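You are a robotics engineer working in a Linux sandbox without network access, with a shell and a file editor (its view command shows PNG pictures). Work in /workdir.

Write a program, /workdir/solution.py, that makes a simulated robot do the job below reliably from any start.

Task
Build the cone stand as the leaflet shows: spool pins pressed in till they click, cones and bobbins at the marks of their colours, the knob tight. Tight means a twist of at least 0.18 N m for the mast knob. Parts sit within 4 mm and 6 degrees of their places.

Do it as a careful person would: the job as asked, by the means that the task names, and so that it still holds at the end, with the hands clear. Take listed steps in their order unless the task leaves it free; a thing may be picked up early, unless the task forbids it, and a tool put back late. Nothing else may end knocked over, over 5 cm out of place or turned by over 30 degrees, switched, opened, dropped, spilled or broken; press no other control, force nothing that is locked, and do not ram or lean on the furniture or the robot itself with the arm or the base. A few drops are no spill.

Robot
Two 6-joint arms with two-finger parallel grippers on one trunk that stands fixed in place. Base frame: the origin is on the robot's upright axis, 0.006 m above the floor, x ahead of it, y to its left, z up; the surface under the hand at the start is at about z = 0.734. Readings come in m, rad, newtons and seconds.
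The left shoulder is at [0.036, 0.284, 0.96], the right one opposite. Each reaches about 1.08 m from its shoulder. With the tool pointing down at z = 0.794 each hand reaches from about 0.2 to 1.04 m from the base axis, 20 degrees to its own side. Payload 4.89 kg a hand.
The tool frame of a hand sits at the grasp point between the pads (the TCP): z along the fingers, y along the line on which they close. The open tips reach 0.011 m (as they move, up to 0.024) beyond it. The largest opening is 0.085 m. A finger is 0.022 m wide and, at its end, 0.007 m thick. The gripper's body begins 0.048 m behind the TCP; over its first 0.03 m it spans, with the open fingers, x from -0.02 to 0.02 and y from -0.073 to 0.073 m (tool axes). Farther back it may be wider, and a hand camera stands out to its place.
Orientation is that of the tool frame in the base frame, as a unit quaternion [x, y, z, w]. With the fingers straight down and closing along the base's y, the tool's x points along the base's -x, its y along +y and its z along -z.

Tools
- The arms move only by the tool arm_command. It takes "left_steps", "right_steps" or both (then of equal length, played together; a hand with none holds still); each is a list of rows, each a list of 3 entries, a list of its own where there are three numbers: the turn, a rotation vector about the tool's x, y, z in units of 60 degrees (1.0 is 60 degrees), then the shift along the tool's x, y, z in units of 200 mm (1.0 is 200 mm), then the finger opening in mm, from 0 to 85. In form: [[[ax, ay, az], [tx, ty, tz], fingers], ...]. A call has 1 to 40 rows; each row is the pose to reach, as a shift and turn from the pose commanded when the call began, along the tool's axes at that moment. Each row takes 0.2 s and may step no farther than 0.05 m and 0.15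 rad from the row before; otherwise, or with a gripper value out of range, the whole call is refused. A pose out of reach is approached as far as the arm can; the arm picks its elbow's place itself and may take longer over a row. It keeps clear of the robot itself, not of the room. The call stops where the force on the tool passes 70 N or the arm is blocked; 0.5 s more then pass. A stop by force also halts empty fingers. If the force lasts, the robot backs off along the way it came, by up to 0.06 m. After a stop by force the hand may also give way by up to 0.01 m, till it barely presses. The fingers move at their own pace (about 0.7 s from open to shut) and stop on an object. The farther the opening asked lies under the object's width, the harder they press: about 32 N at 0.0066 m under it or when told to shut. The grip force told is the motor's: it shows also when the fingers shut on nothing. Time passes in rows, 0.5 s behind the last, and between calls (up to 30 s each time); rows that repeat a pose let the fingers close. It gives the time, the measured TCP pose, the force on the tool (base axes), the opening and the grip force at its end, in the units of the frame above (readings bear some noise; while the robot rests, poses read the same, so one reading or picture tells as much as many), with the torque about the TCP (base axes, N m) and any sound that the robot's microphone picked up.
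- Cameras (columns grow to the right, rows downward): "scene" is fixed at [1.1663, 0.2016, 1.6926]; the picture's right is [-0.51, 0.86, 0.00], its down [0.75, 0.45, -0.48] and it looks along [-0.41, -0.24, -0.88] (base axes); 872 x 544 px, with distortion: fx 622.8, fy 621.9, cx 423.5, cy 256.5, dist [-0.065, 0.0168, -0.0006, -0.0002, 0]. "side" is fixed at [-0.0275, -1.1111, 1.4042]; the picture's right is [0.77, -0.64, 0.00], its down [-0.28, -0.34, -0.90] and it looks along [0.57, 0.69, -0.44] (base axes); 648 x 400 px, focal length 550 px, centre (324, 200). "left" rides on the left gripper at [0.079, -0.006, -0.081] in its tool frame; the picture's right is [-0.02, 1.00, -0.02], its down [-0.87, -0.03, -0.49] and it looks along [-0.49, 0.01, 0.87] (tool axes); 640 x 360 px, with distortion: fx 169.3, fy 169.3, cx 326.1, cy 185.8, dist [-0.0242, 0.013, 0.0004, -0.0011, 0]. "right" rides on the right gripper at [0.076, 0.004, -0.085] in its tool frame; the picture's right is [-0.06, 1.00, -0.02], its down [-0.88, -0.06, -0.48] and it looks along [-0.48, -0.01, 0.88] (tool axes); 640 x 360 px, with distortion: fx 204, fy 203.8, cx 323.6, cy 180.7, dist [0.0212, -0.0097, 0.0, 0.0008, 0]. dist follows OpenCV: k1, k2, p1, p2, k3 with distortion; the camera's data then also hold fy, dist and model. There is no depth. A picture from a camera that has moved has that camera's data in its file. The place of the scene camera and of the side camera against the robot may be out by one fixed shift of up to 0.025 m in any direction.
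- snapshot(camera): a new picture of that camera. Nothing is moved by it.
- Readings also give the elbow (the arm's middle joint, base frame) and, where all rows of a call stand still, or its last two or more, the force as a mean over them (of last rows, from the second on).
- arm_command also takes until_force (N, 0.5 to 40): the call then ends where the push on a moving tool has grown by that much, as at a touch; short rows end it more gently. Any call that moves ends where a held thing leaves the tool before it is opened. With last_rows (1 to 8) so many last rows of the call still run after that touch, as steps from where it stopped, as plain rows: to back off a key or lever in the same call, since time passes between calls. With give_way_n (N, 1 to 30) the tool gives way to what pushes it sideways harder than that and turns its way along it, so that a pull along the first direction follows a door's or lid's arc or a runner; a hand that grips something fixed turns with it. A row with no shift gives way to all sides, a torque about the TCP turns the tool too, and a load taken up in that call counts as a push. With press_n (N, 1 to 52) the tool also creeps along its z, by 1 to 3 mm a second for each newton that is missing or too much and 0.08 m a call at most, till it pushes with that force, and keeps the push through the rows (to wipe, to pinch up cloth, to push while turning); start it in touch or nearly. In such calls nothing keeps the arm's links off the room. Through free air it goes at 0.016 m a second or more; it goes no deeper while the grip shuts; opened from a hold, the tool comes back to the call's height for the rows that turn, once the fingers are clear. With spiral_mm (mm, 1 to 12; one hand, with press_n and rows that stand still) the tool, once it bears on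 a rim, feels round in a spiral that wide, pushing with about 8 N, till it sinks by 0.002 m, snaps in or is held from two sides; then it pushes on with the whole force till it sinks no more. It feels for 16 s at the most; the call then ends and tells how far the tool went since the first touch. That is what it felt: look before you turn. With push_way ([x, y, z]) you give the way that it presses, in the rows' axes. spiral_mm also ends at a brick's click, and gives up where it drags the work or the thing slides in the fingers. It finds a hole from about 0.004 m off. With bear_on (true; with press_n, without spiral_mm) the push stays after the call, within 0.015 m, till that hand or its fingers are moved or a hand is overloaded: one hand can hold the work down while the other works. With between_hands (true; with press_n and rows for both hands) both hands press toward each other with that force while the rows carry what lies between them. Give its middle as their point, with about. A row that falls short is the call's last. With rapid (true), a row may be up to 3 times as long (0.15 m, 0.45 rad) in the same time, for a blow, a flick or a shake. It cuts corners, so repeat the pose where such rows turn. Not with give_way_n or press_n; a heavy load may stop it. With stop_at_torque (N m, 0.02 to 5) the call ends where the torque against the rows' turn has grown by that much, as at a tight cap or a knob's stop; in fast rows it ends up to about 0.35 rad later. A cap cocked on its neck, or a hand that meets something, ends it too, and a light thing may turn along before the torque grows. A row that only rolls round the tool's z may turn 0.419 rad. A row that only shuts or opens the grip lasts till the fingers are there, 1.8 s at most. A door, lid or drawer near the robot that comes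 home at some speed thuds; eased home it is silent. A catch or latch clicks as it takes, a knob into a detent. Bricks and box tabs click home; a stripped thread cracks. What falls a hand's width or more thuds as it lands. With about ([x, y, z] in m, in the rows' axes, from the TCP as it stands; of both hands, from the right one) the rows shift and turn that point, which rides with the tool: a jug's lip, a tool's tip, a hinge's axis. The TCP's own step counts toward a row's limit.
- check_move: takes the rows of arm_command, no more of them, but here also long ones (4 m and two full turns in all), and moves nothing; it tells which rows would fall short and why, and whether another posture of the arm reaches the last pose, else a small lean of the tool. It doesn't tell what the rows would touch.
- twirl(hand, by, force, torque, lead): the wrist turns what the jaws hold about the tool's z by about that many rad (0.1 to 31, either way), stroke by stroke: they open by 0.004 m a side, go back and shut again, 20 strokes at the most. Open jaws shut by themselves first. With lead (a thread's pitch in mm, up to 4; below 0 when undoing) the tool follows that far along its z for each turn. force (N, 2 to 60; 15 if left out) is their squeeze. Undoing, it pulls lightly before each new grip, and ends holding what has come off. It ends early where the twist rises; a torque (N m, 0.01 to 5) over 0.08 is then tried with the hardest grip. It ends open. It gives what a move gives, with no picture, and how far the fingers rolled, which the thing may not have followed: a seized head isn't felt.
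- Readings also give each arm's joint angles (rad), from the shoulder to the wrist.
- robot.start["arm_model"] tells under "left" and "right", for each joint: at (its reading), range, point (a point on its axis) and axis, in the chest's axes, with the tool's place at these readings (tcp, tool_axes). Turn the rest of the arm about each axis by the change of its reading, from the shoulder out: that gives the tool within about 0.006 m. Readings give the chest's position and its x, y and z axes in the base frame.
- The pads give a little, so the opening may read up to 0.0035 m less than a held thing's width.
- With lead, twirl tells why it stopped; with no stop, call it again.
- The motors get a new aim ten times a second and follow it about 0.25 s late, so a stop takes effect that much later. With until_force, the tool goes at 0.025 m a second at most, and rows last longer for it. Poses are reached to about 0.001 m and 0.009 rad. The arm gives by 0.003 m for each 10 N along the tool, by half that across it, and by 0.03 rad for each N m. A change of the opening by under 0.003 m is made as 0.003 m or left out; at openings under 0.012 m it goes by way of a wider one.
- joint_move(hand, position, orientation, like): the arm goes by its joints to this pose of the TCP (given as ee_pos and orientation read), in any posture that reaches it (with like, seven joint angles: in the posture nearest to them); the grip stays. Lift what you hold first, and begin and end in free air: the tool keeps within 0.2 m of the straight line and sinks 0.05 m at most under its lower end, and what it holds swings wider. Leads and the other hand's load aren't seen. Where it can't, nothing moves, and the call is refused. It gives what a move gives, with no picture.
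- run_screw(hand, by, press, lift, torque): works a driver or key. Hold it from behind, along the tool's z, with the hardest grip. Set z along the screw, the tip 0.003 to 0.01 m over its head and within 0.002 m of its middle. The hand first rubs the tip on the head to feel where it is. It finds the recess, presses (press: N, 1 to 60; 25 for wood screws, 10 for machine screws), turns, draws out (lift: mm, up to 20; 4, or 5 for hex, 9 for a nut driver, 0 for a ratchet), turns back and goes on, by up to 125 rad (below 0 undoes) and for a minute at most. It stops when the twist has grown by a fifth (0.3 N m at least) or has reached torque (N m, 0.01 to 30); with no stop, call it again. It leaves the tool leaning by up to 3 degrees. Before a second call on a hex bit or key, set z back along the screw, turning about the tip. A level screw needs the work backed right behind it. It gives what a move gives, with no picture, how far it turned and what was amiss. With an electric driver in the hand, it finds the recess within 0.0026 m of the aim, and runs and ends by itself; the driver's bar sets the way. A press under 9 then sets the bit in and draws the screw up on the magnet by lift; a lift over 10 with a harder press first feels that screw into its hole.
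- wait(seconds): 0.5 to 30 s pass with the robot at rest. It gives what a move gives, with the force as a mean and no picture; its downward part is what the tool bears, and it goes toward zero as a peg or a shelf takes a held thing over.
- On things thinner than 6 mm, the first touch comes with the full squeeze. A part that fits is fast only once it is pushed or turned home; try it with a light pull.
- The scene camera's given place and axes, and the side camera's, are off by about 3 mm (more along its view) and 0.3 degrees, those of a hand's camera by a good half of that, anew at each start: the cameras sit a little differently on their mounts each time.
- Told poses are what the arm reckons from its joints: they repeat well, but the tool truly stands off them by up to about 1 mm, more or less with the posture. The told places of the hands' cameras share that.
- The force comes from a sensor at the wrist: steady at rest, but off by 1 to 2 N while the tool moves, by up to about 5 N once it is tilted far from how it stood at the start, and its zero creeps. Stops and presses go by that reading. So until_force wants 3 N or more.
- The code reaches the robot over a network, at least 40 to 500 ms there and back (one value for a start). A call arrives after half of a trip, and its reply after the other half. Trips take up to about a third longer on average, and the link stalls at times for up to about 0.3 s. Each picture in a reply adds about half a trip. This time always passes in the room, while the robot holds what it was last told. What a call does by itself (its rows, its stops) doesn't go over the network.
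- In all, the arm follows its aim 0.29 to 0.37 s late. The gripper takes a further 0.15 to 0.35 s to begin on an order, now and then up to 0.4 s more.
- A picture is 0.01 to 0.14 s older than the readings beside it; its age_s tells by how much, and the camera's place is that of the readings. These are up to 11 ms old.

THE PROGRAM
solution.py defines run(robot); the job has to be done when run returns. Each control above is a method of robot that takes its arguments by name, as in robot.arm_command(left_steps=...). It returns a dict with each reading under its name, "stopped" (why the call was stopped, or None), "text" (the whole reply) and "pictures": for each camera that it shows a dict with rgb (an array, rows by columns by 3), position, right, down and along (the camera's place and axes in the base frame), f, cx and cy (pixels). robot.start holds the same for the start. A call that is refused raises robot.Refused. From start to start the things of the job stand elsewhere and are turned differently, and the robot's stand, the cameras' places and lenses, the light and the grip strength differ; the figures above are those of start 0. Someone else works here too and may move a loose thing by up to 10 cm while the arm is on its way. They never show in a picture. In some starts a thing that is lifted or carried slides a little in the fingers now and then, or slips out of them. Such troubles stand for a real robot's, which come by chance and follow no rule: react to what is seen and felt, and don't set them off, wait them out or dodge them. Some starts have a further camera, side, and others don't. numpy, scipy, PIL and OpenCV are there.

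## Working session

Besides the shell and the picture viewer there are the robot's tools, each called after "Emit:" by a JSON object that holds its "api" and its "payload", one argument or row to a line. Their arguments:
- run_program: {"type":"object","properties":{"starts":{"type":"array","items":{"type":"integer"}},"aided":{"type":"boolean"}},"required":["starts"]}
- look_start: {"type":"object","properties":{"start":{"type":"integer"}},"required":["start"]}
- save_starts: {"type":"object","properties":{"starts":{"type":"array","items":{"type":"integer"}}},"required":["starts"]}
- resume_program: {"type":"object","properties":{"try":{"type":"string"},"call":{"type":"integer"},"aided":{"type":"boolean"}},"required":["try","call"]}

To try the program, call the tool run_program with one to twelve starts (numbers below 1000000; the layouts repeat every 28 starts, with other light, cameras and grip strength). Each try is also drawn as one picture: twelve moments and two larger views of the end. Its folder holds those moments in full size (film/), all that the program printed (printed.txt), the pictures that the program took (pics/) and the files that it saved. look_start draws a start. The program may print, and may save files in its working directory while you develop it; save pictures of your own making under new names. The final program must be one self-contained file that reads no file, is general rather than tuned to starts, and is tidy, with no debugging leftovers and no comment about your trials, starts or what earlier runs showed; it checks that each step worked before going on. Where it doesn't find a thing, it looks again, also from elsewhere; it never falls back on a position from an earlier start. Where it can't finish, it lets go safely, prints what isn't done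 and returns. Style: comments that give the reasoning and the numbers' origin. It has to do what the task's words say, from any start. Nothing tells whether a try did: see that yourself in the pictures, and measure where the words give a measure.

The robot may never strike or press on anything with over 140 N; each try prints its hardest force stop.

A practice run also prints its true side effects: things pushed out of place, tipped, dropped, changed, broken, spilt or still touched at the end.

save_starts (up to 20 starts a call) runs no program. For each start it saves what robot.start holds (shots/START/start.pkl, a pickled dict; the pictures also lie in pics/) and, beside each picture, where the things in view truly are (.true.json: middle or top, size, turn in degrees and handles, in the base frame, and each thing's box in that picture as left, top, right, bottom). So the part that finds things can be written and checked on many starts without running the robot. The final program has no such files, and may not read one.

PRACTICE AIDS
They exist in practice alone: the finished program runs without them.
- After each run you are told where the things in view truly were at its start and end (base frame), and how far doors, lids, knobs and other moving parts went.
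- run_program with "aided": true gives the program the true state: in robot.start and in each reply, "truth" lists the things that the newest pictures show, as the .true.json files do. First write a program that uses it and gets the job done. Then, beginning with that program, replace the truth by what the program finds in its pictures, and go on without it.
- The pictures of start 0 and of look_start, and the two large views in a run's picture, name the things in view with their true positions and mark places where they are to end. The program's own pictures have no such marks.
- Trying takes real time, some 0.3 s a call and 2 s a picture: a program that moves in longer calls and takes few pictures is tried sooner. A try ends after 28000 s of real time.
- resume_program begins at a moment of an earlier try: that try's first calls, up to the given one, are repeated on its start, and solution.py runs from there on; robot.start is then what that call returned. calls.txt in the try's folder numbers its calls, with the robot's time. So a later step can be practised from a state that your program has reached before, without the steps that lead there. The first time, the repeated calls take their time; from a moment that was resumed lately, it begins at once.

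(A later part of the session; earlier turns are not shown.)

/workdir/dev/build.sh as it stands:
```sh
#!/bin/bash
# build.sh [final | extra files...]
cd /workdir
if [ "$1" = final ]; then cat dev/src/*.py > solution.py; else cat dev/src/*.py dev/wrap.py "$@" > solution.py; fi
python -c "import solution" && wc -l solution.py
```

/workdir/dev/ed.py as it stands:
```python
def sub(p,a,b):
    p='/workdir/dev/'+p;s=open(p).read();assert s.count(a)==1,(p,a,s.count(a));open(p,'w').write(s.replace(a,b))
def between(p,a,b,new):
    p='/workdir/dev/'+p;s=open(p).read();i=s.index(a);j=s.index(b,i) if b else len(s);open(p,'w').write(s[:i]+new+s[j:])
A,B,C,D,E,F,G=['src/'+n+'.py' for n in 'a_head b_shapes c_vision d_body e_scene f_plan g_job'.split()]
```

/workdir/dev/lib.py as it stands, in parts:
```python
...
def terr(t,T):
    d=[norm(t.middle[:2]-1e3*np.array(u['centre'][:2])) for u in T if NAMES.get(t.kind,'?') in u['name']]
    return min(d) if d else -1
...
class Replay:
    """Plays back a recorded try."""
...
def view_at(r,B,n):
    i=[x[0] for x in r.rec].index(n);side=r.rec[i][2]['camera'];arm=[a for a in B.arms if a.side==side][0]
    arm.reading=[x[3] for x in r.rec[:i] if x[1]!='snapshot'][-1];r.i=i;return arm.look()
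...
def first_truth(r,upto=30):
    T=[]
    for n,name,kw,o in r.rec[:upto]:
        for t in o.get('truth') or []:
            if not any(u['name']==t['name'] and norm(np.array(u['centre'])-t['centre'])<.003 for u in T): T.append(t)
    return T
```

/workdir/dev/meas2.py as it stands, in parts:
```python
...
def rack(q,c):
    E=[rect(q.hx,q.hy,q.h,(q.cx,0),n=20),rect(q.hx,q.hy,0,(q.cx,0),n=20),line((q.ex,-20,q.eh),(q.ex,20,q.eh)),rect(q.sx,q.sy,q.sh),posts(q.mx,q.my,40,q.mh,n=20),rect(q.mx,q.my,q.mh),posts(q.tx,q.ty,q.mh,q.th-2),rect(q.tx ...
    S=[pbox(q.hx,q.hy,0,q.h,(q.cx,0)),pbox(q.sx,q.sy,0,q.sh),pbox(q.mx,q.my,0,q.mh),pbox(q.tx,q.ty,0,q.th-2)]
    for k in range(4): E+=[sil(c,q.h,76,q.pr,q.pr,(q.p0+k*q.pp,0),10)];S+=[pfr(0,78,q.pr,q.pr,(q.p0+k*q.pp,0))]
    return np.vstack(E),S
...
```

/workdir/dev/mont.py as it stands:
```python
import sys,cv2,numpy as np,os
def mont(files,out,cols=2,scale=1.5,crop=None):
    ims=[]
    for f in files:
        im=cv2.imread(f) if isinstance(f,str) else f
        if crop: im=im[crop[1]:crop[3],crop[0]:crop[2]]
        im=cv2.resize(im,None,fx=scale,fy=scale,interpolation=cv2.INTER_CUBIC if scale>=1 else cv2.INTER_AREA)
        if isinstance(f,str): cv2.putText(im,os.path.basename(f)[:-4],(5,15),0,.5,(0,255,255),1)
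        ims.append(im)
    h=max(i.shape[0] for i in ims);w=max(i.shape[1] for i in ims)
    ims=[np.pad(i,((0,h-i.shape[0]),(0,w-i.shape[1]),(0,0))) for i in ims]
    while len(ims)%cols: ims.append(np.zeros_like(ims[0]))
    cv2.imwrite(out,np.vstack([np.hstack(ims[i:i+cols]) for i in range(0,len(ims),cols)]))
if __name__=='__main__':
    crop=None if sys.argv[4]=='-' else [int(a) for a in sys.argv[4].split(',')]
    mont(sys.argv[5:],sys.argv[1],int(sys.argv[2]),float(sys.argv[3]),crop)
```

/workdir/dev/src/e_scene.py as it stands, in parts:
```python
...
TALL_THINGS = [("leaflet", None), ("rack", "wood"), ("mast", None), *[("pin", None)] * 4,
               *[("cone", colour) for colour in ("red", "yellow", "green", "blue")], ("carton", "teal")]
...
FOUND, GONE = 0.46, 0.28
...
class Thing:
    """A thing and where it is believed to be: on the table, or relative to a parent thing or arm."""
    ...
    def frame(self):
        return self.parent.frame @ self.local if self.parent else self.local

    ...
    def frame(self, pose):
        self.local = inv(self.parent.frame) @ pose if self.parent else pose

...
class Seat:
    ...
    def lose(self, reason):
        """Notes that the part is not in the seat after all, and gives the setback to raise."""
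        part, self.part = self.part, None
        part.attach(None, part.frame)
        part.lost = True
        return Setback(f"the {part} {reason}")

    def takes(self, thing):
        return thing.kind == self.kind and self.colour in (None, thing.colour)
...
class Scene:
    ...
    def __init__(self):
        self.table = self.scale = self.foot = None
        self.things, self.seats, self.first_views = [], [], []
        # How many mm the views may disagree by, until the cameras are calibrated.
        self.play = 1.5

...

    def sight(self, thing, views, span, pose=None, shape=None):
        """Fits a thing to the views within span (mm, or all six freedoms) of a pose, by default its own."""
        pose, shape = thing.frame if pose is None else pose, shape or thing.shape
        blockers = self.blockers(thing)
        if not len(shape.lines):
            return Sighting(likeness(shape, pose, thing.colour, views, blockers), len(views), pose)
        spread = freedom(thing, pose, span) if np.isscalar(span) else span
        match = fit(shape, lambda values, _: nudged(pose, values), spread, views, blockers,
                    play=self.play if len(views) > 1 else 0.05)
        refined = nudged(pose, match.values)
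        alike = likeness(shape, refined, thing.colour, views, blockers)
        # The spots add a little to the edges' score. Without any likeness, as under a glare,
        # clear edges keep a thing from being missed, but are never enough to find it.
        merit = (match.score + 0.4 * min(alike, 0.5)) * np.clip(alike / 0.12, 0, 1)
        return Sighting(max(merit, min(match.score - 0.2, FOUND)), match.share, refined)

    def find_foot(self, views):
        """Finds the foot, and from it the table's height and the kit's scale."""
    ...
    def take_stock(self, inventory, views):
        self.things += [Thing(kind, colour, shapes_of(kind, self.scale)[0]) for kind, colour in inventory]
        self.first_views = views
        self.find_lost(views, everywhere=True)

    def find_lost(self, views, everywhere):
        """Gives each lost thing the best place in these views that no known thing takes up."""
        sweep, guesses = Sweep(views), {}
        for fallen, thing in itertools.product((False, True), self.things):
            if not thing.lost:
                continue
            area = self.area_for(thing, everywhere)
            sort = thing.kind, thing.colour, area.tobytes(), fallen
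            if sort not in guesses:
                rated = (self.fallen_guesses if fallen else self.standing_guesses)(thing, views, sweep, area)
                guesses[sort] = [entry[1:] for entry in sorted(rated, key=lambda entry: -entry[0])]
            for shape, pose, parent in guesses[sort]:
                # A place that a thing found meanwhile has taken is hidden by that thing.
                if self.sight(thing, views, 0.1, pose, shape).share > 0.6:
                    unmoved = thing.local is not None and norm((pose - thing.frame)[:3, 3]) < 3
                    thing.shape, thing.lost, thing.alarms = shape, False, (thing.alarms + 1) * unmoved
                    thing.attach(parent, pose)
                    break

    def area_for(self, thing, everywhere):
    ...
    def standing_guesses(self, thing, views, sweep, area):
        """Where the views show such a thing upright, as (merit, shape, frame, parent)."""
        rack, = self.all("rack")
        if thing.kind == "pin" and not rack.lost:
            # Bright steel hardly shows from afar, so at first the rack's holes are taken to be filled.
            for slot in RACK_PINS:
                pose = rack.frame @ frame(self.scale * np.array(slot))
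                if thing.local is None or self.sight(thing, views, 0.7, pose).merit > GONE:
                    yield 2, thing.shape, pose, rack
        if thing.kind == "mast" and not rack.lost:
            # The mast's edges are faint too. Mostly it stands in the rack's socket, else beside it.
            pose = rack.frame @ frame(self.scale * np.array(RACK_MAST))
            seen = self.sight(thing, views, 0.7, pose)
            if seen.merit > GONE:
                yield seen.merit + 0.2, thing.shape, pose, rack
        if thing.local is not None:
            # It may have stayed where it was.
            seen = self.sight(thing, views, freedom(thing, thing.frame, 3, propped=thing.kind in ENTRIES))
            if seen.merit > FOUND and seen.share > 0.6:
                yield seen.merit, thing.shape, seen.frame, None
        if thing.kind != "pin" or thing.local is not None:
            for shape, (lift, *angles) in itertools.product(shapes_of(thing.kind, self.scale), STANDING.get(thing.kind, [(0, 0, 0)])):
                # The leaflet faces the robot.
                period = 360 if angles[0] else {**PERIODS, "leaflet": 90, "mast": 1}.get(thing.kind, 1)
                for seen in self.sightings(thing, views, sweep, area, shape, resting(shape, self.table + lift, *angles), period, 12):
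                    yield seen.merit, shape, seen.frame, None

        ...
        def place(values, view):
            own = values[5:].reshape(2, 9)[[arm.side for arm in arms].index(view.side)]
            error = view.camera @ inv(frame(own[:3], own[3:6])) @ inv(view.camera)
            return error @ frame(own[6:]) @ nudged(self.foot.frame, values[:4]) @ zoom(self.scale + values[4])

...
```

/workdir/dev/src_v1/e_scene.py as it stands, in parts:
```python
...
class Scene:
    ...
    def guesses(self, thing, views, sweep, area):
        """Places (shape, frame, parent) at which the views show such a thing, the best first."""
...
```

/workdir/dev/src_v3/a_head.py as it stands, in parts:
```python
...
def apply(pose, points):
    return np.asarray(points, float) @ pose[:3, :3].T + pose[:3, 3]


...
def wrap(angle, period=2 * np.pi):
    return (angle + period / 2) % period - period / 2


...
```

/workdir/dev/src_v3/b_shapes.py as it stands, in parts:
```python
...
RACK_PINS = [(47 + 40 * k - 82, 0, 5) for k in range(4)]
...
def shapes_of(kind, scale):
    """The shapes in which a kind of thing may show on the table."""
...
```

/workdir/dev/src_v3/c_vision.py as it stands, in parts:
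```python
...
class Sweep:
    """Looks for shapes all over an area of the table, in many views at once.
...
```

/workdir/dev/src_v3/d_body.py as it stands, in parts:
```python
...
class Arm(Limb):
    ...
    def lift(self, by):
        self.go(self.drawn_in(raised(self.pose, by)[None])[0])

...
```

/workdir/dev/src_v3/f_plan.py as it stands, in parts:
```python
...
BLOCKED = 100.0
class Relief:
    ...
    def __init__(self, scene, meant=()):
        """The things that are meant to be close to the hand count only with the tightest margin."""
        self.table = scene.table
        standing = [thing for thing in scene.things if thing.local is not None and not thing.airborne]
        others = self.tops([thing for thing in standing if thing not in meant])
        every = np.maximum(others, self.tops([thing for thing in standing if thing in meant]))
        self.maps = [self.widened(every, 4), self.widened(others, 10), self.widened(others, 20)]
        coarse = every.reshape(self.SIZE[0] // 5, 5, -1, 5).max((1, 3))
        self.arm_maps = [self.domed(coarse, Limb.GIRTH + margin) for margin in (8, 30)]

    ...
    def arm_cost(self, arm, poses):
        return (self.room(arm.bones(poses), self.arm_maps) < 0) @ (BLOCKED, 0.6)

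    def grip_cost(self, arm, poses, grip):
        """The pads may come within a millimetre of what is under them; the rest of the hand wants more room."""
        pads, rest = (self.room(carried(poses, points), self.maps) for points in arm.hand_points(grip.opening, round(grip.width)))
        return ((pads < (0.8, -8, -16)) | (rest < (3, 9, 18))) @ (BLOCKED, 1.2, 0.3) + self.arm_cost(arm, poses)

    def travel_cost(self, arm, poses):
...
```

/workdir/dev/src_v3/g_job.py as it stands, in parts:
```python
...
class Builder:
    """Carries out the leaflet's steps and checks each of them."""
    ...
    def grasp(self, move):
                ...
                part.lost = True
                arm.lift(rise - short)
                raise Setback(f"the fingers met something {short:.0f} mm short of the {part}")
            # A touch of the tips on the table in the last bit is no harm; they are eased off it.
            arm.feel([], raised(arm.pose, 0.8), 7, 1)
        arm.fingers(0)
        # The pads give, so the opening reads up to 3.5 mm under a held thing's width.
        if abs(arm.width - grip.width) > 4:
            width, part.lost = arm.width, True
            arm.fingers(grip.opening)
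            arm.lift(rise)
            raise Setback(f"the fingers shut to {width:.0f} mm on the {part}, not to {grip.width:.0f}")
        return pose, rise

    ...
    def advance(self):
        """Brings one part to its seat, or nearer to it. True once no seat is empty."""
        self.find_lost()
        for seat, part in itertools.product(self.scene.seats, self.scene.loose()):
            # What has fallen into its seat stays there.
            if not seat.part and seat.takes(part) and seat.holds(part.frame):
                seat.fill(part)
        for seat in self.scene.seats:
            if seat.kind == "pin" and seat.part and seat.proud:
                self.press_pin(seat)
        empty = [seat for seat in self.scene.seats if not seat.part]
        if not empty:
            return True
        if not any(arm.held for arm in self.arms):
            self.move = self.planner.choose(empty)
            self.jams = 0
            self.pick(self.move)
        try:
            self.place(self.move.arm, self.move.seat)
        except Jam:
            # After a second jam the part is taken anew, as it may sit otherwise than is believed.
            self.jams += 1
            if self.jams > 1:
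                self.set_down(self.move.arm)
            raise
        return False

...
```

```bash
cd /workdir; export OMP_NUM_THREADS=1; cat > /tmp/e2.py <<'EOF'
exec(open('/workdir/dev/ed.py').read())
sub(E,'''        # How many mm the views may disagree by, until the cameras are calibrated.
''','''        # The hand's poses at which a grasp or a placing has failed, so that the next try differs.
        self.failures = np.zeros((0, 5))
        # How many mm the views may disagree by, until the cameras are calibrated.
''')
sub(E,'''    def sight(self, thing, views, span, pose=None, shape=None):
''','''    def note_failure(self, pose):
        self.failures = np.vstack([self.failures, pose])

    def doubt(self, shape, pose):
        """What a sighting loses in merit for the grasps that have failed at its place."""
        gaps = norm(self.failures[:, None, :2] - apply(pose, shape.surface)[:, :2], axis=2).min(1)
        return 0.1 * (gaps < 8).sum()

    def sight(self, thing, views, span, pose=None, shape=None):
''')
sub(E,'''                rated = (self.fallen_guesses if fallen else self.standing_guesses)(thing, views, sweep, area)
                guesses[sort] = [entry[1:] for entry in sorted(rated, key=lambda entry: -entry[0])]
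''','''                found = (self.fallen_guesses if fallen else self.standing_guesses)(thing, views, sweep, area)
                rated = [(merit - self.doubt(shape, pose), shape, pose, parent) for merit, shape, pose, parent in found]
                guesses[sort] = [entry[1:] for entry in sorted(rated, key=lambda entry: -entry[0]) if entry[0] > FOUND]
''')
sub(E,'''            # Bright steel hardly shows from afar, so at first the rack's holes are taken to be filled.
            for slot in RACK_PINS:
                pose = rack.frame @ frame(self.scale * np.array(slot))
                if thing.local is None or self.sight(thing, views, 0.7, pose).merit > GONE:
                    yield 2, thing.shape, pose, rack
''','''            # Bright steel hardly shows against the rack, so a pin is taken to be in its hole till the fingers miss it.
            for slot in RACK_PINS:
                pose = rack.frame @ frame(self.scale * np.array(slot))
                if thing.local is None or norm((pose - thing.frame)[:2, 3]) < 8:
                    yield max(self.sight(thing, views, 0.7, pose).merit + 0.1, FOUND + 0.05), thing.shape, pose, rack
''')
sub(F,'''        self.table = scene.table
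        standing =''','''        self.table, self.failures = scene.table, scene.failures
        standing =''')
sub(F,'''        return ((pads < (0.8, -8, -16)) | (rest < (3, 9, 18))) @ (BLOCKED, 1.2, 0.3) + self.arm_cost(arm, poses)
''','''        change = poses[:, None] - self.failures
        repeats = ((norm(change[..., :3], axis=2) < 25) & (abs(wrap(change[..., 3], np.pi)) < 0.5)).sum(1)
        return ((pads < (0.8, -8, -16)) | (rest < (3, 9, 18))) @ (BLOCKED, 1.2, 0.3) + self.arm_cost(arm, poses) + 1.5 * repeats
''')
sub(G,'''                part.lost = True
                arm.lift(rise - short)
''','''                part.lost = True
                self.scene.note_failure(pose)
                arm.lift(rise - short)
''')
sub(G,'''            width, part.lost = arm.width, True
''','''            width, part.lost = arm.width, True
            self.scene.note_failure(pose)
''')
sub(G,'''            self.jams += 1
''','''            self.jams += 1
''')
EOF
python /tmp/e2.py; cat > /tmp/mast.py <<'EOF'
exec(open('/workdir/dev/lib.py').read())
from multiprocessing import Pool
def go(d):
    d=os.path.basename(d)[:-4];r=Replay(d);B=Builder(r);S=B.scene
    ns=[x[0] for x in r.rec if x[1]=='snapshot'][:12];V=[view_at(r,B,n) for n in ns]
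    S.find_foot(V);S.take_stock(TALL_THINGS[:2],V);T=first_truth(r)
    t=Thing('mast',None,shapes_of('mast',S.scale)[0]);S.things.append(t)
    g=sorted(S.standing_guesses(t,V,Sweep(V),S.area_for(t,True)),key=lambda e:-e[0]);o=[]
    for m,sh,p,par in g:
        t.local=p;o.append((m,terr(t,T),'R' if par else ''))
    good=[x for x in o if x[1]<4.5];bad=[x for x in o if x[1]>=4.5]
    return d+' good '+' '.join('%.2f/%.1f%s'%x for x in good[:3])+' bad '+' '.join('%.2f/%.0f%s'%x for x in bad[:2])
with Pool(2) as p:
    for x in p.imap(go,sorted(glob.glob('/tmp/sv/*.pkl'))): print(x,flush=True)
EOF
time python /tmp/mast.py
```

```text
008_start28 good 0.71/2.0 0.70/2.4 bad 
008_start33 good 0.82/3.9R 0.79/4.3 0.60/4.4 bad 0.80/5 0.60/5
010_start31 good 0.85/2.7R 0.76/2.3 0.76/2.4 bad 
010_start47 good 0.78/2.9 0.77/2.8 0.76/2.8 bad 0.59/6
010_start52 good 0.68/2.0R 0.60/1.9 0.59/1.4 bad 
010_start56 good 0.80/2.0 0.79/2.4 0.79/1.0 bad 0.63/5 0.59/8
011_start57 good 0.65/4.4R bad 
011_start58 good 0.68/4.0R 0.61/3.2 0.60/4.1 bad 
011_start59 good 0.87/0.0R 0.78/0.3 0.78/0.9 bad 0.59/5
011_start60 good 0.72/0.3 0.72/1.1 0.69/1.7 bad 0.59/9 0.58/18
011_start61 good  bad 0.82/6R 0.77/5
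011_start62 good 0.74/1.0R 0.66/0.9 0.65/1.1 bad 
011_start63 good 0.84/1.3R 0.74/2.2 0.74/1.9 bad 0.60/5 0.56/20
011_start64 good 0.71/3.8 0.71/3.0 0.70/4.2 bad 0.75/5R 0.67/5
013_start65 good 0.73/3.9R 0.70/2.8 0.69/3.3 bad 
013_start66 good 0.72/4.3R 0.63/4.1 bad 
013_start67 good 0.85/1.7 0.85/1.6 0.84/1.4 bad 0.66/6 0.60/6
013_start68 good 0.69/1.5 0.68/1.9 0.60/3.6 bad 
013_start69 good 0.67/2.5R 0.62/1.9 0.62/1.7 bad 
013_start70 good 0.68/1.2R 0.60/1.3 0.59/1.5 bad 
013_start71 good 0.73/1.8 0.70/0.7 0.69/0.9 bad 0.73/5R
013_start72 good 0.74/1.2R 0.68/0.6 0.66/0.5 bad 
real	6m57.451s
user	13m22.860s
sys	0m2.042s
```

```bash
cd /workdir; export OMP_NUM_THREADS=1; python - <<'EOF'
exec(open('/workdir/dev/ed.py').read())
sub(E,"at which a grasp or a placing has failed","at which a grasp has failed")
EOF
dev/build.sh
```

```text
2172 solution.py
```

Emit:
{"api": "run_program", "payload": {
  "starts": [73,74,75,76,77,78,79,80,81,82,83,94],
  "aided": true
}}

```text
start 73: the program ran to its end; ended at 1329 s after 502 calls; force stops 0; side effects: none; picture: runs/014_start73/film.png
truly, at the start (base frame, m): cone stand foot middle [0.825, -0.105, 0.762], turned -92.0 degrees; cone holder middle [0.666, -0.277, 0.757], turned 44.0 degrees; thread cone middle [0.76, 0.121, 0.789], turned 178.0 degrees; cone holder middle [0.625, -0.474, 0.757], turned 95.0 degrees; thread cone middle [0.674, 0.144, 0.789], turned -77.0 degrees; cone holder middle [0.71, -0.331, 0.757], turned 155.0 degrees; thread cone middle [0.956, 0.084, 0.789], turned -20.0 degrees; cone holder middle [0.761, -0.458, 0.757], turned 172.0 degrees; thread cone middle [0.84, 0.144, 0.789], turned 30.0 degrees; wound bobbin middle [0.617, -0.06, 0.746], turned -8.0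 degrees; wound bobbin middle [0.734, 0.037, 0.746], turned 5.0 degrees; guide mast middle [0.937, -0.459, 0.838], turned 89.0 degrees; thread guide bar middle [0.935, 0.332, 0.746], turned -39.0 degrees; spool pin middle [0.939, -0.296, 0.782], turned 30.0 degrees; spool pin middle [0.939, -0.335, 0.782], turned -101.0 degrees; spool pin middle [0.938, -0.374, 0.782], turned 137.0 degrees
truly, at the end (base frame, m): cone stand foot middle [0.825, -0.105, 0.762], turned -92.0 degrees; cone holder middle [0.826, 0.009, 0.787], turned 87.0 degrees; thread cone middle [0.827, 0.009, 0.822], turned 176.0 degrees; cone holder middle [0.821, -0.143, 0.787], turned 153.0 degrees; thread cone middle [0.825, -0.067, 0.822], turned -60.0 degrees; cone holder middle [0.825, -0.067, 0.787], turned -143.0 degrees; thread cone middle [0.821, -0.143, 0.822], turned -66.0 degrees; cone holder middle [0.82, -0.219, 0.787], turned -141.0 degrees; thread cone middle [0.82, -0.219, 0.822], turned 118.0 degrees; wound bobbin middle [0.775, -0.027, 0.76], turned 6.0 degrees; wound bobbin middle [0.77, -0.179, 0.76], turned 49.0 degrees; guide mast middle [0.878, -0.106, 0.846], turned 87.0 degrees; thread guide bar middle [0.878, -0.107, 0.921], turned -92.0 degrees; spool pin middle [0.82, -0.219, 0.791], turned -75.0 degrees; spool pin middle [0.822, -0.143, 0.791], turned -87.0 degrees; spool pin middle [0.826, 0.009, 0.791], turned -119.0 degrees
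Setback: the cradle is not where it was
Setback: the yellow cone is not where it was
Setback: the fingers shut to 19 mm on the bar, not to 14
Setback: the fingers shut to 19 mm on the bar, not to 14
Setback: the fingers shut to 19 mm on the bar, not to 14
Setback: the fingers shut to 19 mm on the bar, not to 14
Setback: the bar is not to be seen
The cone stand is built.

start 74: the program ran to its end; ended at 692 s after 256 calls; force stops 0; side effects: none; picture: runs/014_start74/film.png
truly, at the start (base frame, m): cone stand foot middle [0.835, -0.125, 0.763], turned -91.0 degrees; cone holder middle [0.848, -0.333, 0.759], turned 145.0 degrees; thread cone middle [0.743, 0.096, 0.792], turned -21.0 degrees; cone holder middle [0.745, -0.504, 0.759], turned 136.0 degrees; thread cone middle [0.875, 0.113, 0.792], turned -102.0 degrees; cone holder middle [0.659, -0.182, 0.759], turned -89.0 degrees; thread cone middle [0.643, 0.148, 0.792], turned -104.0 degrees; cone holder middle [1.025, -0.384, 0.759], turned -40.0 degrees; thread cone middle [0.844, 0.2, 0.792], turned -86.0 degrees; wound bobbin middle [0.634, -0.075, 0.747], turned -154.0 degrees; wound bobbin middle [0.679, -0.265, 0.747], turned 32.0 degrees; guide mast middle [0.918, -0.508, 0.844], turned 81.0 degrees; thread guide bar middle [0.71, 0.302, 0.76], turned 18.0 degrees; spool pin middle [0.946, -0.337, 0.785], turned 124.0 degrees; spool pin middle [0.94, -0.378, 0.785], turned -9.0 degrees; spool pin middle [0.933, -0.419, 0.785], turned 117.0 degrees
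truly, at the end (base frame, m): cone stand foot middle [0.835, -0.125, 0.763], turned -91.0 degrees; cone holder middle [0.848, -0.333, 0.759], turned 145.0 degrees; thread cone middle [0.743, 0.096, 0.792], turned -21.0 degrees; cone holder middle [0.745, -0.504, 0.759], turned 136.0 degrees; thread cone middle [0.875, 0.113, 0.792], turned -102.0 degrees; cone holder middle [0.659, -0.182, 0.759], turned -89.0 degrees; thread cone middle [0.643, 0.148, 0.792], turned -104.0 degrees; cone holder middle [1.025, -0.384, 0.759], turned -40.0 degrees; thread cone middle [0.844, 0.2, 0.792], turned -86.0 degrees; wound bobbin middle [0.779, -0.044, 0.761], turned -154.0 degrees; wound bobbin middle [0.777, -0.206, 0.761], turned 62.0 degrees; guide mast middle [0.916, -0.518, 0.844], turned 81.0 degrees; thread guide bar middle [0.71, 0.302, 0.76], turned 18.0 degrees; spool pin middle [0.831, -0.247, 0.794], turned 134.0 degrees; spool pin middle [0.832, -0.165, 0.794], turned -83.0 degrees; spool pin middle [0.834, -0.003, 0.794], turned 141.0 degrees
Setback: the fingers met something 42 mm short of the pin
Setback: the pin is not where it was
Setback: no hand can get at the next pin or its place
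Setback: no hand can get at the next pin or its place
Setback: no hand can get at the next pin or its place
Setback: no hand can get at the next pin or its place
Setback: no hand can get at the next pin or its place
Setback: no hand can get at the next pin or its place
Setback: no hand can get at the next pin or its place
Setback: no hand can get at the next pin or its place
Setback: no hand can get at the next pin or its place
Setback: no hand can get at the next pin or its place
Setback: no hand can get at the next pin or its place
Setback: no hand can get at the next pin or its place
Setback: no hand can get at the next pin or its place
Setback: no hand can get at the next pin or its place
Setback: no hand can get at the next pin or its place
Stopped: no hand can get at the next pin or its place
Not done: mast not placed, pin not placed, red cone not placed, yellow cone not placed, green cone not placed, blue cone not placed, bar not placed, holder not placed, holder not placed, holder not placed, holder not placed, knob not placed

start 75: the program ran to its end; ended at 1179 s after 435 calls; force stops 0; side effects: none; picture: runs/014_start75/film.png
truly, at the start (base frame, m): cone stand foot middle [0.903, -0.084, 0.756], turned -88.0 degrees; cone holder middle [0.752, -0.189, 0.752], turned 122.0 degrees; thread cone middle [0.761, 0.062, 0.784], turned -123.0 degrees; cone holder middle [0.65, -0.41, 0.752], turned 179.0 degrees; thread cone middle [0.873, 0.181, 0.784], turned 95.0 degrees; cone holder middle [1.004, -0.437, 0.752], turned -1.0 degrees; thread cone middle [0.693, 0.159, 0.784], turned -146.0 degrees; cone holder middle [0.83, -0.601, 0.752], turned -24.0 degrees; thread cone middle [0.988, 0.165, 0.784], turned -98.0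 degrees; wound bobbin middle [0.77, -0.01, 0.741], turned 29.0 degrees; wound bobbin middle [0.734, -0.081, 0.741], turned -177.0 degrees; guide mast middle [0.8, -0.458, 0.833], turned 115.0 degrees; thread guide bar middle [0.625, 0.012, 0.741], turned -100.0 degrees; spool pin middle [0.79, -0.303, 0.777], turned -88.0 degrees; spool pin middle [0.797, -0.342, 0.777], turned 114.0 degrees; spool pin middle [0.804, -0.38, 0.777], turned 129.0 degrees
truly, at the end (base frame, m): cone stand foot middle [0.873, -0.112, 0.756], turned -97.0 degrees; cone holder middle [0.884, 0.002, 0.781], turned 116.0 degrees; thread cone middle [0.883, 0.002, 0.817], turned -129.0 degrees; cone holder middle [0.875, -0.073, 0.781], turned 68.0 degrees; thread cone middle [0.875, -0.074, 0.817], turned -152.0 degrees; cone holder middle [0.856, -0.226, 0.781], turned 23.0 degrees; thread cone middle [0.865, -0.149, 0.817], turned -122.0 degrees; cone holder middle [0.866, -0.149, 0.781], turned 49.0 degrees; thread cone middle [0.856, -0.226, 0.817], turned -29.0 degrees; wound bobbin middle [0.829, -0.029, 0.754], turned -37.0 degrees; wound bobbin middle [0.811, -0.181, 0.754], turned 164.0 degrees; guide mast middle [0.925, -0.118, 0.842], turned -98.0 degrees; thread guide bar middle [0.925, -0.118, 0.917], turned 86.0 degrees; spool pin middle [0.884, 0.002, 0.785], turned 60.0 degrees; spool pin middle [0.875, -0.073, 0.785], turned -98.0 degrees; spool pin middle [0.866, -0.15, 0.786], turned -159.0 degrees
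Setback: the fingers shut to 0 mm on the holder, not to 33
The cone stand is built.

start 76: the program ran to its end; ended at 1177 s after 444 calls; force stops 0; side effects: wj bobbin purple on the floor; picture: runs/014_start76/film.png
truly, at the start (base frame, m): cone stand foot middle [0.806, -0.087, 0.768], turned -108.0 degrees; cone holder middle [0.876, -0.598, 0.764], turned -62.0 degrees; thread cone middle [0.827, 0.14, 0.797], turned -156.0 degrees; cone holder middle [0.581, -0.354, 0.764], turned -11.0 degrees; thread cone middle [0.682, 0.197, 0.797], turned 129.0 degrees; cone holder middle [1.014, -0.33, 0.764], turned -61.0 degrees; thread cone middle [0.917, 0.118, 0.797], turned -66.0 degrees; cone holder middle [0.743, -0.404, 0.764], turned -115.0 degrees; thread cone middle [0.777, 0.224, 0.797], turned 66.0 degrees; wound bobbin middle [0.63, -0.026, 0.752], turned 56.0 degrees; wound bobbin middle [0.656, -0.076, 0.752], turned -95.0 degrees; guide mast middle [0.813, -0.498, 0.848], turned 83.0 degrees; thread guide bar middle [0.815, 0.339, 0.757], turned 145.0 degrees; spool pin middle [0.834, -0.328, 0.789], turned 87.0 degrees; spool pin middle [0.829, -0.369, 0.789], turned -152.0 degrees; spool pin middle [0.824, -0.41, 0.789], turned 76.0 degrees
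truly, at the end (base frame, m): cone stand foot middle [0.806, -0.087, 0.768], turned -108.0 degrees; cone holder middle [0.767, -0.201, 0.794], turned -9.0 degrees; thread cone middle [0.839, 0.029, 0.832], turned -158.0 degrees; cone holder middle [0.791, -0.125, 0.794], turned 16.0 degrees; thread cone middle [0.815, -0.048, 0.832], turned 142.0 degrees; cone holder middle [0.815, -0.049, 0.794], turned -79.0 degrees; thread cone middle [0.791, -0.124, 0.832], turned -128.0 degrees; cone holder middle [0.84, 0.029, 0.794], turned -79.0 degrees; thread cone middle [0.766, -0.201, 0.832], turned -101.0 degrees; wound bobbin middle [0.777, 0.006, 0.766], turned 69.0 degrees; wound bobbin middle [-0.364, 0.6, 0.016], turned 170.0 degrees; guide mast middle [0.858, -0.104, 0.857], turned 71.0 degrees; thread guide bar middle [0.858, -0.104, 0.936], turned 69.0 degrees; spool pin middle [0.767, -0.201, 0.799], turned 17.0 degrees; spool pin middle [0.816, -0.048, 0.799], turned -44.0 degrees; spool pin middle [0.84, 0.028, 0.799], turned -160.0 degrees
Setback: the purple bobbin slipped out of the fingers
Setback: the purple bobbin is not to be seen
Setback: the holder slipped out of the fingers
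Setback: the mast slipped out of the fingers
The cone stand is built.

start 77: the program ran to its end; ended at 1048 s after 391 calls; force stops 0; side effects: none; picture: runs/014_start77/film.png
truly, at the start (base frame, m): cone stand foot middle [0.871, -0.2, 0.753], turned -128.0 degrees; cone holder middle [0.66, -0.116, 0.748], turned 160.0 degrees; thread cone middle [0.993, -0.004, 0.78], turned 27.0 degrees; cone holder middle [0.767, -0.516, 0.748], turned 174.0 degrees; thread cone middle [0.81, 0.066, 0.78], turned -78.0 degrees; cone holder middle [0.722, -0.336, 0.748], turned -60.0 degrees; thread cone middle [0.711, 0.129, 0.78], turned -86.0 degrees; cone holder middle [0.64, -0.417, 0.748], turned -99.0 degrees; thread cone middle [0.909, 0.108, 0.78], turned -139.0 degrees; wound bobbin middle [0.659, -0.249, 0.737], turned 176.0 degrees; wound bobbin middle [0.648, -0.001, 0.737], turned 144.0 degrees; guide mast middle [0.845, -0.576, 0.829], turned 63.0 degrees; thread guide bar middle [0.957, 0.288, 0.743], turned 74.0 degrees; spool pin middle [0.921, -0.431, 0.773], turned -72.0 degrees; spool pin middle [0.903, -0.466, 0.773], turned -81.0 degrees; spool pin middle [0.885, -0.5, 0.773], turned -3.0 degrees
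truly, at the end (base frame, m): cone stand foot middle [0.871, -0.2, 0.753], turned -128.0 degrees; cone holder middle [0.94, -0.109, 0.778], turned 152.0 degrees; thread cone middle [0.94, -0.109, 0.814], turned 65.0 degrees; cone holder middle [0.846, -0.229, 0.778], turned -164.0 degrees; thread cone middle [0.892, -0.168, 0.814], turned -86.0 degrees; cone holder middle [0.893, -0.169, 0.778], turned -54.0 degrees; thread cone middle [0.845, -0.229, 0.814], turned -94.0 degrees; cone holder middle [0.799, -0.289, 0.778], turned -75.0 degrees; thread cone middle [0.799, -0.289, 0.814], turned 34.0 degrees; wound bobbin middle [0.877, -0.107, 0.751], turned -176.0 degrees; wound bobbin middle [0.782, -0.227, 0.751], turned 121.0 degrees; guide mast middle [0.912, -0.232, 0.838], turned 50.0 degrees; thread guide bar middle [0.913, -0.233, 0.913], turned 49.0 degrees; spool pin middle [0.94, -0.108, 0.782], turned 67.0 degrees; spool pin middle [0.799, -0.289, 0.782], turned -137.0 degrees; spool pin middle [0.846, -0.229, 0.782], turned 122.0 degrees
Setback: the yellow cone slipped out of the fingers
The cone stand is built.

start 78: the program ran to its end; ended at 1023 s after 411 calls; force stops 0; side effects: none; picture: runs/014_start78/film.png
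truly, at the start (base frame, m): cone stand foot middle [0.846, -0.135, 0.766], turned -93.0 degrees; cone holder middle [0.796, -0.548, 0.761], turned 21.0 degrees; thread cone middle [0.831, 0.106, 0.795], turned 118.0 degrees; cone holder middle [0.655, -0.614, 0.761], turned -158.0 degrees; thread cone middle [0.822, 0.182, 0.795], turned 60.0 degrees; cone holder middle [0.711, -0.401, 0.761], turned -116.0 degrees; thread cone middle [0.689, 0.139, 0.795], turned -84.0 degrees; cone holder middle [0.808, -0.642, 0.761], turned 122.0 degrees; thread cone middle [0.955, 0.142, 0.795], turned -80.0 degrees; wound bobbin middle [0.657, -0.207, 0.749], turned 148.0 degrees; wound bobbin middle [0.632, -0.119, 0.749], turned 128.0 degrees; guide mast middle [0.885, -0.544, 0.847], turned 66.0 degrees; thread guide bar middle [0.782, 0.333, 0.755], turned -39.0 degrees; spool pin middle [0.956, -0.385, 0.787], turned -78.0 degrees; spool pin middle [0.939, -0.423, 0.787], turned 147.0 degrees; spool pin middle [0.922, -0.461, 0.787], turned 21.0 degrees
truly, at the end (base frame, m): cone stand foot middle [0.846, -0.135, 0.766], turned -93.0 degrees; cone holder middle [0.845, -0.094, 0.792], turned 78.0 degrees; thread cone middle [0.85, -0.014, 0.83], turned -79.0 degrees; cone holder middle [0.85, -0.013, 0.792], turned -86.0 degrees; thread cone middle [0.845, -0.094, 0.83], turned 161.0 degrees; cone holder middle [0.836, -0.256, 0.792], turned -60.0 degrees; thread cone middle [0.841, -0.177, 0.83], turned -57.0 degrees; cone holder middle [0.841, -0.176, 0.792], turned -166.0 degrees; thread cone middle [0.836, -0.256, 0.83], turned -128.0 degrees; wound bobbin middle [0.794, -0.051, 0.764], turned 161.0 degrees; wound bobbin middle [0.785, -0.212, 0.764],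 turned 122.0 degrees; guide mast middle [0.902, -0.138, 0.856], turned 86.0 degrees; thread guide bar middle [0.902, -0.138, 0.936], turned -92.0 degrees; spool pin middle [0.841, -0.175, 0.796], turned -57.0 degrees; spool pin middle [0.836, -0.257, 0.796], turned -103.0 degrees; spool pin middle [0.851, -0.013, 0.796], turned 147.0 degrees
The cone stand is built.

start 79: the program ran to its end; ended at 916 s after 356 calls; force stops 0; side effects: none; picture: runs/014_start79/film.png
truly, at the start (base frame, m): cone stand foot middle [0.813, -0.22, 0.76], turned 80.0 degrees; cone holder middle [0.826, -0.567, 0.755], turned -92.0 degrees; thread cone middle [0.876, 0.108, 0.789], turned 15.0 degrees; cone holder middle [0.792, -0.654, 0.755], turned 140.0 degrees; thread cone middle [0.682, 0.041, 0.789], turned -108.0 degrees; cone holder middle [0.678, -0.436, 0.755], turned 140.0 degrees; thread cone middle [0.951, -0.012, 0.789], turned 98.0 degrees; cone holder middle [0.943, -0.231, 0.755], turned 173.0 degrees; thread cone middle [0.828, 0.025, 0.789], turned -109.0 degrees; wound bobbin middle [0.663, -0.101, 0.743], turned -112.0 degrees; wound bobbin middle [0.658, -0.139, 0.743], turned -36.0 degrees; guide mast middle [0.94, -0.549, 0.842], turned 99.0 degrees; thread guide bar middle [0.736, 0.274, 0.746], turned 121.0 degrees; spool pin middle [0.913, -0.373, 0.781], turned -73.0 degrees; spool pin middle [0.919, -0.415, 0.781], turned 131.0 degrees; spool pin middle [0.926, -0.457, 0.781], turned 56.0 degrees
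truly, at the end (base frame, m): cone stand foot middle [0.813, -0.22, 0.76], turned 80.0 degrees; cone holder middle [0.824, -0.18, 0.787], turned -41.0 degrees; thread cone middle [0.795, -0.343, 0.825], turned 96.0 degrees; cone holder middle [0.809, -0.262, 0.787], turned -154.0 degrees; thread cone middle [0.81, -0.262, 0.825], turned -87.0 degrees; cone holder middle [0.795, -0.343, 0.787], turned 176.0 degrees; thread cone middle [0.824, -0.18, 0.825], turned -164.0 degrees; cone holder middle [0.837, -0.098, 0.787], turned -148.0 degrees; thread cone middle [0.837, -0.098, 0.825], turned -103.0 degrees; wound bobbin middle [0.856, -0.312, 0.757], turned -167.0 degrees; wound bobbin middle [0.884, -0.149, 0.757], turned -45.0 degrees; guide mast middle [0.757, -0.211, 0.852], turned -101.0 degrees; thread guide bar middle [0.758, -0.21, 0.933], turned -101.0 degrees; spool pin middle [0.795, -0.343, 0.791], turned -76.0 degrees; spool pin middle [0.837, -0.098, 0.791], turned -130.0 degrees; spool pin middle [0.809, -0.262, 0.791], turned 142.0 degrees
The cone stand is built.

start 80: the program ran to its end; ended at 980 s after 385 calls; force stops 0; side effects: none; picture: runs/014_start80/film.png
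truly, at the start (base frame, m): cone stand foot middle [0.847, -0.074, 0.761], turned -75.0 degrees; cone holder middle [0.791, -0.369, 0.757], turned 42.0 degrees; thread cone middle [0.786, 0.115, 0.788], turned 178.0 degrees; cone holder middle [0.647, -0.334, 0.757], turned 97.0 degrees; thread cone middle [0.681, 0.238, 0.788], turned -112.0 degrees; cone holder middle [0.614, -0.051, 0.757], turned -146.0 degrees; thread cone middle [0.669, 0.125, 0.788], turned -63.0 degrees; cone holder middle [0.769, -0.279, 0.757], turned 18.0 degrees; thread cone middle [0.907, 0.255, 0.788], turned 56.0 degrees; wound bobbin middle [0.681, -0.169, 0.746], turned -176.0 degrees; wound bobbin middle [0.61, 0.133, 0.746], turned 83.0 degrees; guide mast middle [0.966, -0.493, 0.837], turned 93.0 degrees; thread guide bar middle [0.901, 0.339, 0.758], turned -17.0 degrees; spool pin middle [0.957, -0.331, 0.781], turned -167.0 degrees; spool pin middle [0.959, -0.37, 0.781], turned -114.0 degrees; spool pin middle [0.961, -0.409, 0.781], turned -67.0 degrees
truly, at the end (base frame, m): cone stand foot middle [0.847, -0.074, 0.761], turned -75.0 degrees; cone holder middle [0.874, -0.184, 0.786], turned 12.0 degrees; thread cone middle [0.816, 0.036, 0.821], turned 149.0 degrees; cone holder middle [0.836, -0.038, 0.786], turned 158.0 degrees; thread cone middle [0.836, -0.038, 0.821], turned -81.0 degrees; cone holder middle [0.817, 0.035, 0.786], turned -146.0 degrees; thread cone middle [0.855, -0.11, 0.821], turned -138.0 degrees; cone holder middle [0.855, -0.111, 0.786], turned -12.0 degrees; thread cone middle [0.874, -0.184, 0.821], turned 101.0 degrees; wound bobbin middle [0.777, -0.014, 0.759], turned -176.0 degrees; wound bobbin middle [0.815, -0.16, 0.759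], turned -83.0 degrees; guide mast middle [0.898, -0.061, 0.846], turned 104.0 degrees; thread guide bar middle [0.898, -0.06, 0.92], turned -78.0 degrees; spool pin middle [0.817, 0.036, 0.79], turned -140.0 degrees; spool pin middle [0.874, -0.185, 0.79], turned 93.0 degrees; spool pin middle [0.835, -0.038, 0.79], turned 19.0 degrees
The cone stand is built.

start 81: the program did not end by itself; ended at 114 s after 51 calls; force stops 0; side effects: none; picture: runs/014_start81/film.png
truly, at the start (base frame, m): cone stand foot middle [0.826, -0.018, 0.769], turned 163.0 degrees; cone holder middle [0.961, -0.398, 0.764], turned 58.0 degrees; thread cone middle [0.765, 0.14, 0.797], turned -153.0 degrees; cone holder middle [0.634, -0.177, 0.764], turned -108.0 degrees; thread cone middle [0.61, 0.256, 0.797], turned 19.0 degrees; cone holder middle [0.863, -0.241, 0.764], turned 79.0 degrees; thread cone middle [0.846, 0.244, 0.797], turned -86.0 degrees; cone holder middle [0.656, -0.287, 0.764], turned 66.0 degrees; thread cone middle [0.686, 0.149, 0.797], turned 65.0 degrees; wound bobbin middle [0.61, -0.027, 0.752], turned -43.0 degrees; wound bobbin middle [0.629, 0.096, 0.752], turned -21.0 degrees; guide mast middle [0.825, -0.501, 0.847], turned 96.0 degrees; thread guide bar middle [0.737, 0.425, 0.752], turned -158.0 degrees; spool pin middle [0.806, -0.333, 0.789], turned -72.0 degrees; spool pin middle [0.811, -0.373, 0.789], turned 129.0 degrees; spool pin middle [0.815, -0.413, 0.789], turned -151.0 degrees
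truly, at the end (base frame, m): cone stand foot middle [0.826, -0.018, 0.769], turned 163.0 degrees; cone holder middle [0.961, -0.398, 0.764], turned 58.0 degrees; thread cone middle [0.765, 0.14, 0.797], turned -153.0 degrees; cone holder middle [0.634, -0.177, 0.764], turned -108.0 degrees; thread cone middle [0.61, 0.256, 0.797], turned 19.0 degrees; cone holder middle [0.863, -0.241, 0.764], turned 79.0 degrees; thread cone middle [0.846, 0.244, 0.797], turned -86.0 degrees; cone holder middle [0.656, -0.287, 0.764], turned 66.0 degrees; thread cone middle [0.686, 0.149, 0.797], turned 65.0 degrees; wound bobbin middle [0.61, -0.027, 0.752], turned -43.0 degrees; wound bobbin middle [0.629, 0.096, 0.752], turned -21.0 degrees; guide mast middle [0.825, -0.501, 0.847], turned 96.0 degrees; thread guide bar middle [0.737, 0.425, 0.752], turned -158.0 degrees; spool pin middle [0.806, -0.333, 0.789], turned -72.0 degrees; spool pin middle [0.811, -0.373, 0.789], turned 129.0 degrees; spool pin middle [0.815, -0.413, 0.789], turned -151.0 degrees

start 82: the program did not end by itself; ended at 122 s after 50 calls; force stops 0; side effects: none; picture: runs/014_start82/film.png
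truly, at the start (base frame, m): cone stand foot middle [0.832, 0.035, 0.758], turned -80.0 degrees; cone holder middle [0.764, -0.289, 0.753], turned 104.0 degrees; thread cone middle [0.696, 0.192, 0.786], turned 27.0 degrees; cone holder middle [0.691, 0.023, 0.753], turned -125.0 degrees; thread cone middle [1.003, 0.253, 0.786], turned 147.0 degrees; cone holder middle [0.857, -0.184, 0.753], turned 20.0 degrees; thread cone middle [0.892, 0.242, 0.786], turned 1.0 degrees; cone holder middle [1.058, -0.342, 0.753], turned 62.0 degrees; thread cone middle [0.728, 0.288, 0.786], turned -106.0 degrees; wound bobbin middle [0.639, 0.141, 0.741], turned 32.0 degrees; wound bobbin middle [0.809, 0.286, 0.741], turned -100.0 degrees; guide mast middle [0.916, -0.399, 0.837], turned 91.0 degrees; thread guide bar middle [0.823, 0.534, 0.741], turned 26.0 degrees; spool pin middle [0.944, -0.218, 0.779], turned -157.0 degrees; spool pin middle [0.941, -0.259, 0.779], turned 36.0 degrees; spool pin middle [0.939, -0.3, 0.779], turned 119.0 degrees
truly, at the end (base frame, m): cone stand foot middle [0.832, 0.035, 0.758], turned -80.0 degrees; cone holder middle [0.764, -0.289, 0.753], turned 104.0 degrees; thread cone middle [0.696, 0.192, 0.786], turned 27.0 degrees; cone holder middle [0.691, 0.023, 0.753], turned -125.0 degrees; thread cone middle [1.003, 0.253, 0.786], turned 147.0 degrees; cone holder middle [0.857, -0.184, 0.753], turned 20.0 degrees; thread cone middle [0.892, 0.242, 0.786], turned 1.0 degrees; cone holder middle [1.058, -0.342, 0.753], turned 62.0 degrees; thread cone middle [0.728, 0.288, 0.786], turned -106.0 degrees; wound bobbin middle [0.639, 0.141, 0.741], turned 32.0 degrees; wound bobbin middle [0.809, 0.286, 0.741], turned -100.0 degrees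; guide mast middle [0.916, -0.399, 0.837], turned 91.0 degrees; thread guide bar middle [0.823, 0.534, 0.741], turned 26.0 degrees; spool pin middle [0.944, -0.218, 0.779], turned -157.0 degrees; spool pin middle [0.941, -0.259, 0.779], turned 36.0 degrees; spool pin middle [0.939, -0.3, 0.779], turned 119.0 degrees

start 83: the program ran to its end; ended at 1127 s after 405 calls; force stops 0; side effects: none; picture: runs/014_start83/film.png
truly, at the start (base frame, m): cone stand foot middle [0.853, -0.003, 0.768], turned -77.0 degrees; cone holder middle [0.737, -0.257, 0.763], turned -117.0 degrees; thread cone middle [0.782, 0.287, 0.797], turned 178.0 degrees; cone holder middle [0.742, -0.504, 0.763], turned 99.0 degrees; thread cone middle [0.742, 0.197, 0.797], turned -100.0 degrees; cone holder middle [0.981, -0.391, 0.763], turned -99.0 degrees; thread cone middle [0.598, 0.19, 0.797], turned -99.0 degrees; cone holder middle [0.628, -0.085, 0.763], turned 138.0 degrees; thread cone middle [0.907, 0.234, 0.797], turned -94.0 degrees; wound bobbin middle [0.586, -0.002, 0.751], turned -73.0 degrees; wound bobbin middle [0.706, 0.03, 0.751], turned -19.0 degrees; guide mast middle [0.875, -0.387, 0.851], turned 86.0 degrees; thread guide bar middle [0.743, 0.42, 0.757], turned 152.0 degrees; spool pin middle [0.889, -0.209, 0.789], turned -24.0 degrees; spool pin middle [0.886, -0.252, 0.789], turned 172.0 degrees; spool pin middle [0.882, -0.295, 0.789], turned -61.0 degrees
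truly, at the end (base frame, m): cone stand foot middle [0.853, -0.003, 0.768], turned -77.0 degrees; cone holder middle [0.861, -0.044, 0.795], turned 167.0 degrees; thread cone middle [0.822, 0.118, 0.834], turned 132.0 degrees; cone holder middle [0.88, -0.125, 0.795], turned 82.0 degrees; thread cone middle [0.841, 0.038, 0.834], turned -131.0 degrees; cone holder middle [0.822, 0.118, 0.795], turned -55.0 degrees; thread cone middle [0.861, -0.045, 0.834], turned -130.0 degrees; cone holder middle [0.841, 0.038, 0.795], turned 137.0 degrees; thread cone middle [0.88, -0.125, 0.834], turned -50.0 degrees; wound bobbin middle [0.777, 0.064, 0.765], turned -58.0 degrees; wound bobbin middle [0.816, -0.097, 0.765], turned -35.0 degrees; guide mast middle [0.909, 0.011, 0.86], turned 102.0 degrees; thread guide bar middle [0.909, 0.011, 0.942], turned -78.0 degrees; spool pin middle [0.86, -0.044, 0.799], turned 68.0 degrees; spool pin middle [0.822, 0.118, 0.799], turned -81.0 degrees; spool pin middle [0.88, -0.125, 0.799], turned 46.0 degrees
The cone stand is built.

start 94: the program ran to its end; ended at 751 s after 296 calls; force stops 10, the hardest at 92 N; side effects: none; picture: runs/014_start94/film.png
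truly, at the start (base frame, m): cone stand foot middle [0.817, -0.071, 0.763], turned -103.0 degrees; cone holder middle [0.682, -0.279, 0.759], turned -134.0 degrees; thread cone middle [0.958, 0.123, 0.791], turned 138.0 degrees; cone holder middle [0.633, -0.385, 0.759], turned 133.0 degrees; thread cone middle [0.636, 0.243, 0.791], turned -31.0 degrees; cone holder middle [0.921, -0.223, 0.759], turned -12.0 degrees; thread cone middle [0.834, 0.177, 0.791], turned -121.0 degrees; cone holder middle [0.795, -0.337, 0.759], turned 16.0 degrees; thread cone middle [0.737, 0.245, 0.791], turned -34.0 degrees; wound bobbin middle [0.572, 0.011, 0.747], turned 35.0 degrees; wound bobbin middle [0.667, 0.076, 0.747], turned 15.0 degrees; guide mast middle [0.866, -0.465, 0.841], turned 58.0 degrees; thread guide bar middle [0.907, 0.324, 0.754], turned 172.0 degrees; spool pin middle [0.955, -0.324, 0.783], turned 55.0 degrees; spool pin middle [0.933, -0.358, 0.783], turned -65.0 degrees; spool pin middle [0.912, -0.392, 0.783], turned -162.0 degrees
truly, at the end (base frame, m): cone stand foot middle [0.817, -0.071, 0.763], turned -103.0 degrees; cone holder middle [0.841, 0.044, 0.789], turned -104.0 degrees; thread cone middle [0.841, 0.044, 0.825], turned 139.0 degrees; cone holder middle [0.824, -0.032, 0.789], turned 177.0 degrees; thread cone middle [0.824, -0.033, 0.825], turned -28.0 degrees; cone holder middle [0.806, -0.109, 0.789], turned 22.0 degrees; thread cone middle [0.805, -0.11, 0.825], turned -14.0 degrees; cone holder middle [0.787, -0.183, 0.789], turned 49.0 degrees; thread cone middle [0.787, -0.183, 0.825], turned 134.0 degrees; wound bobbin middle [0.782, 0.018, 0.761], turned 21.0 degrees; wound bobbin middle [0.746, -0.133, 0.761],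 turned 3.0 degrees; guide mast middle [0.867, -0.465, 0.841], turned 58.0 degrees; thread guide bar middle [0.907, 0.324, 0.754], turned 172.0 degrees; spool pin middle [0.842, 0.044, 0.793], turned 77.0 degrees; spool pin middle [0.788, -0.183, 0.793], turned -98.0 degrees; spool pin middle [0.806, -0.108, 0.793], turned -26.0 degrees
Setback: the holder is not where it was
Setback: the blue cone slipped out of the fingers
Setback: the mast slipped out of the fingers
Setback: the right arm was stopped: stopped in row 3 (right hand): the force on the tool passed its limit at 91 N (the readings are from after the stop); the commanded pose is now the measured one
Setback: the right arm was stopped: stopped in row 3 (right hand): the force on the tool passed its limit at 89 N (the readings are from after the stop); the commanded pose is now the measured one
Setback: the right arm was stopped: stopped in row 2 (right hand): the force on the tool passed its limit at 87 N (the readings are from after the stop); the commanded pose is now the measured one
Setback: the right arm was stopped: stopped in row 3 (right hand): the force on the tool passed its limit at 91 N (the readings are from after the stop); the commanded pose is now the measured one
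Setback: the right arm was stopped: stopped in row 2 (right hand): the force on the tool passed its limit at 84 N (the readings are from after the stop); the commanded pose is now the measured one
Setback: the right arm was stopped: stopped in row 3 (right hand): the force on the tool passed its limit at 92 N (the readings are from after the stop); the commanded pose is now the measured one
Setback: the right arm was stopped: stopped in row 3 (right hand): the force on the tool passed its limit at 88 N (the readings are from after the stop); the commanded pose is now the measured one
Setback: the right arm was stopped: stopped in row 3 (right hand): the force on the tool passed its limit at 90 N (the readings are from after the stop); the commanded pose is now the measured one
Setback: the right arm was stopped: stopped in row 3 (right hand): the force on the tool passed its limit at 91 N (the readings are from after the stop); the commanded pose is now the measured one
Setback: the right arm was stopped: stopped in row 3 (right hand): the force on the tool passed its limit at 89 N (the readings are from after the stop); the commanded pose is now the measured one
Stopped: the right arm was stopped: stopped in row 3 (right hand): the force on the tool passed its limit at 89 N (the readings are from after the stop); the commanded pose is now the measured one
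Not done: mast not placed, bar not placed, knob not placed
```

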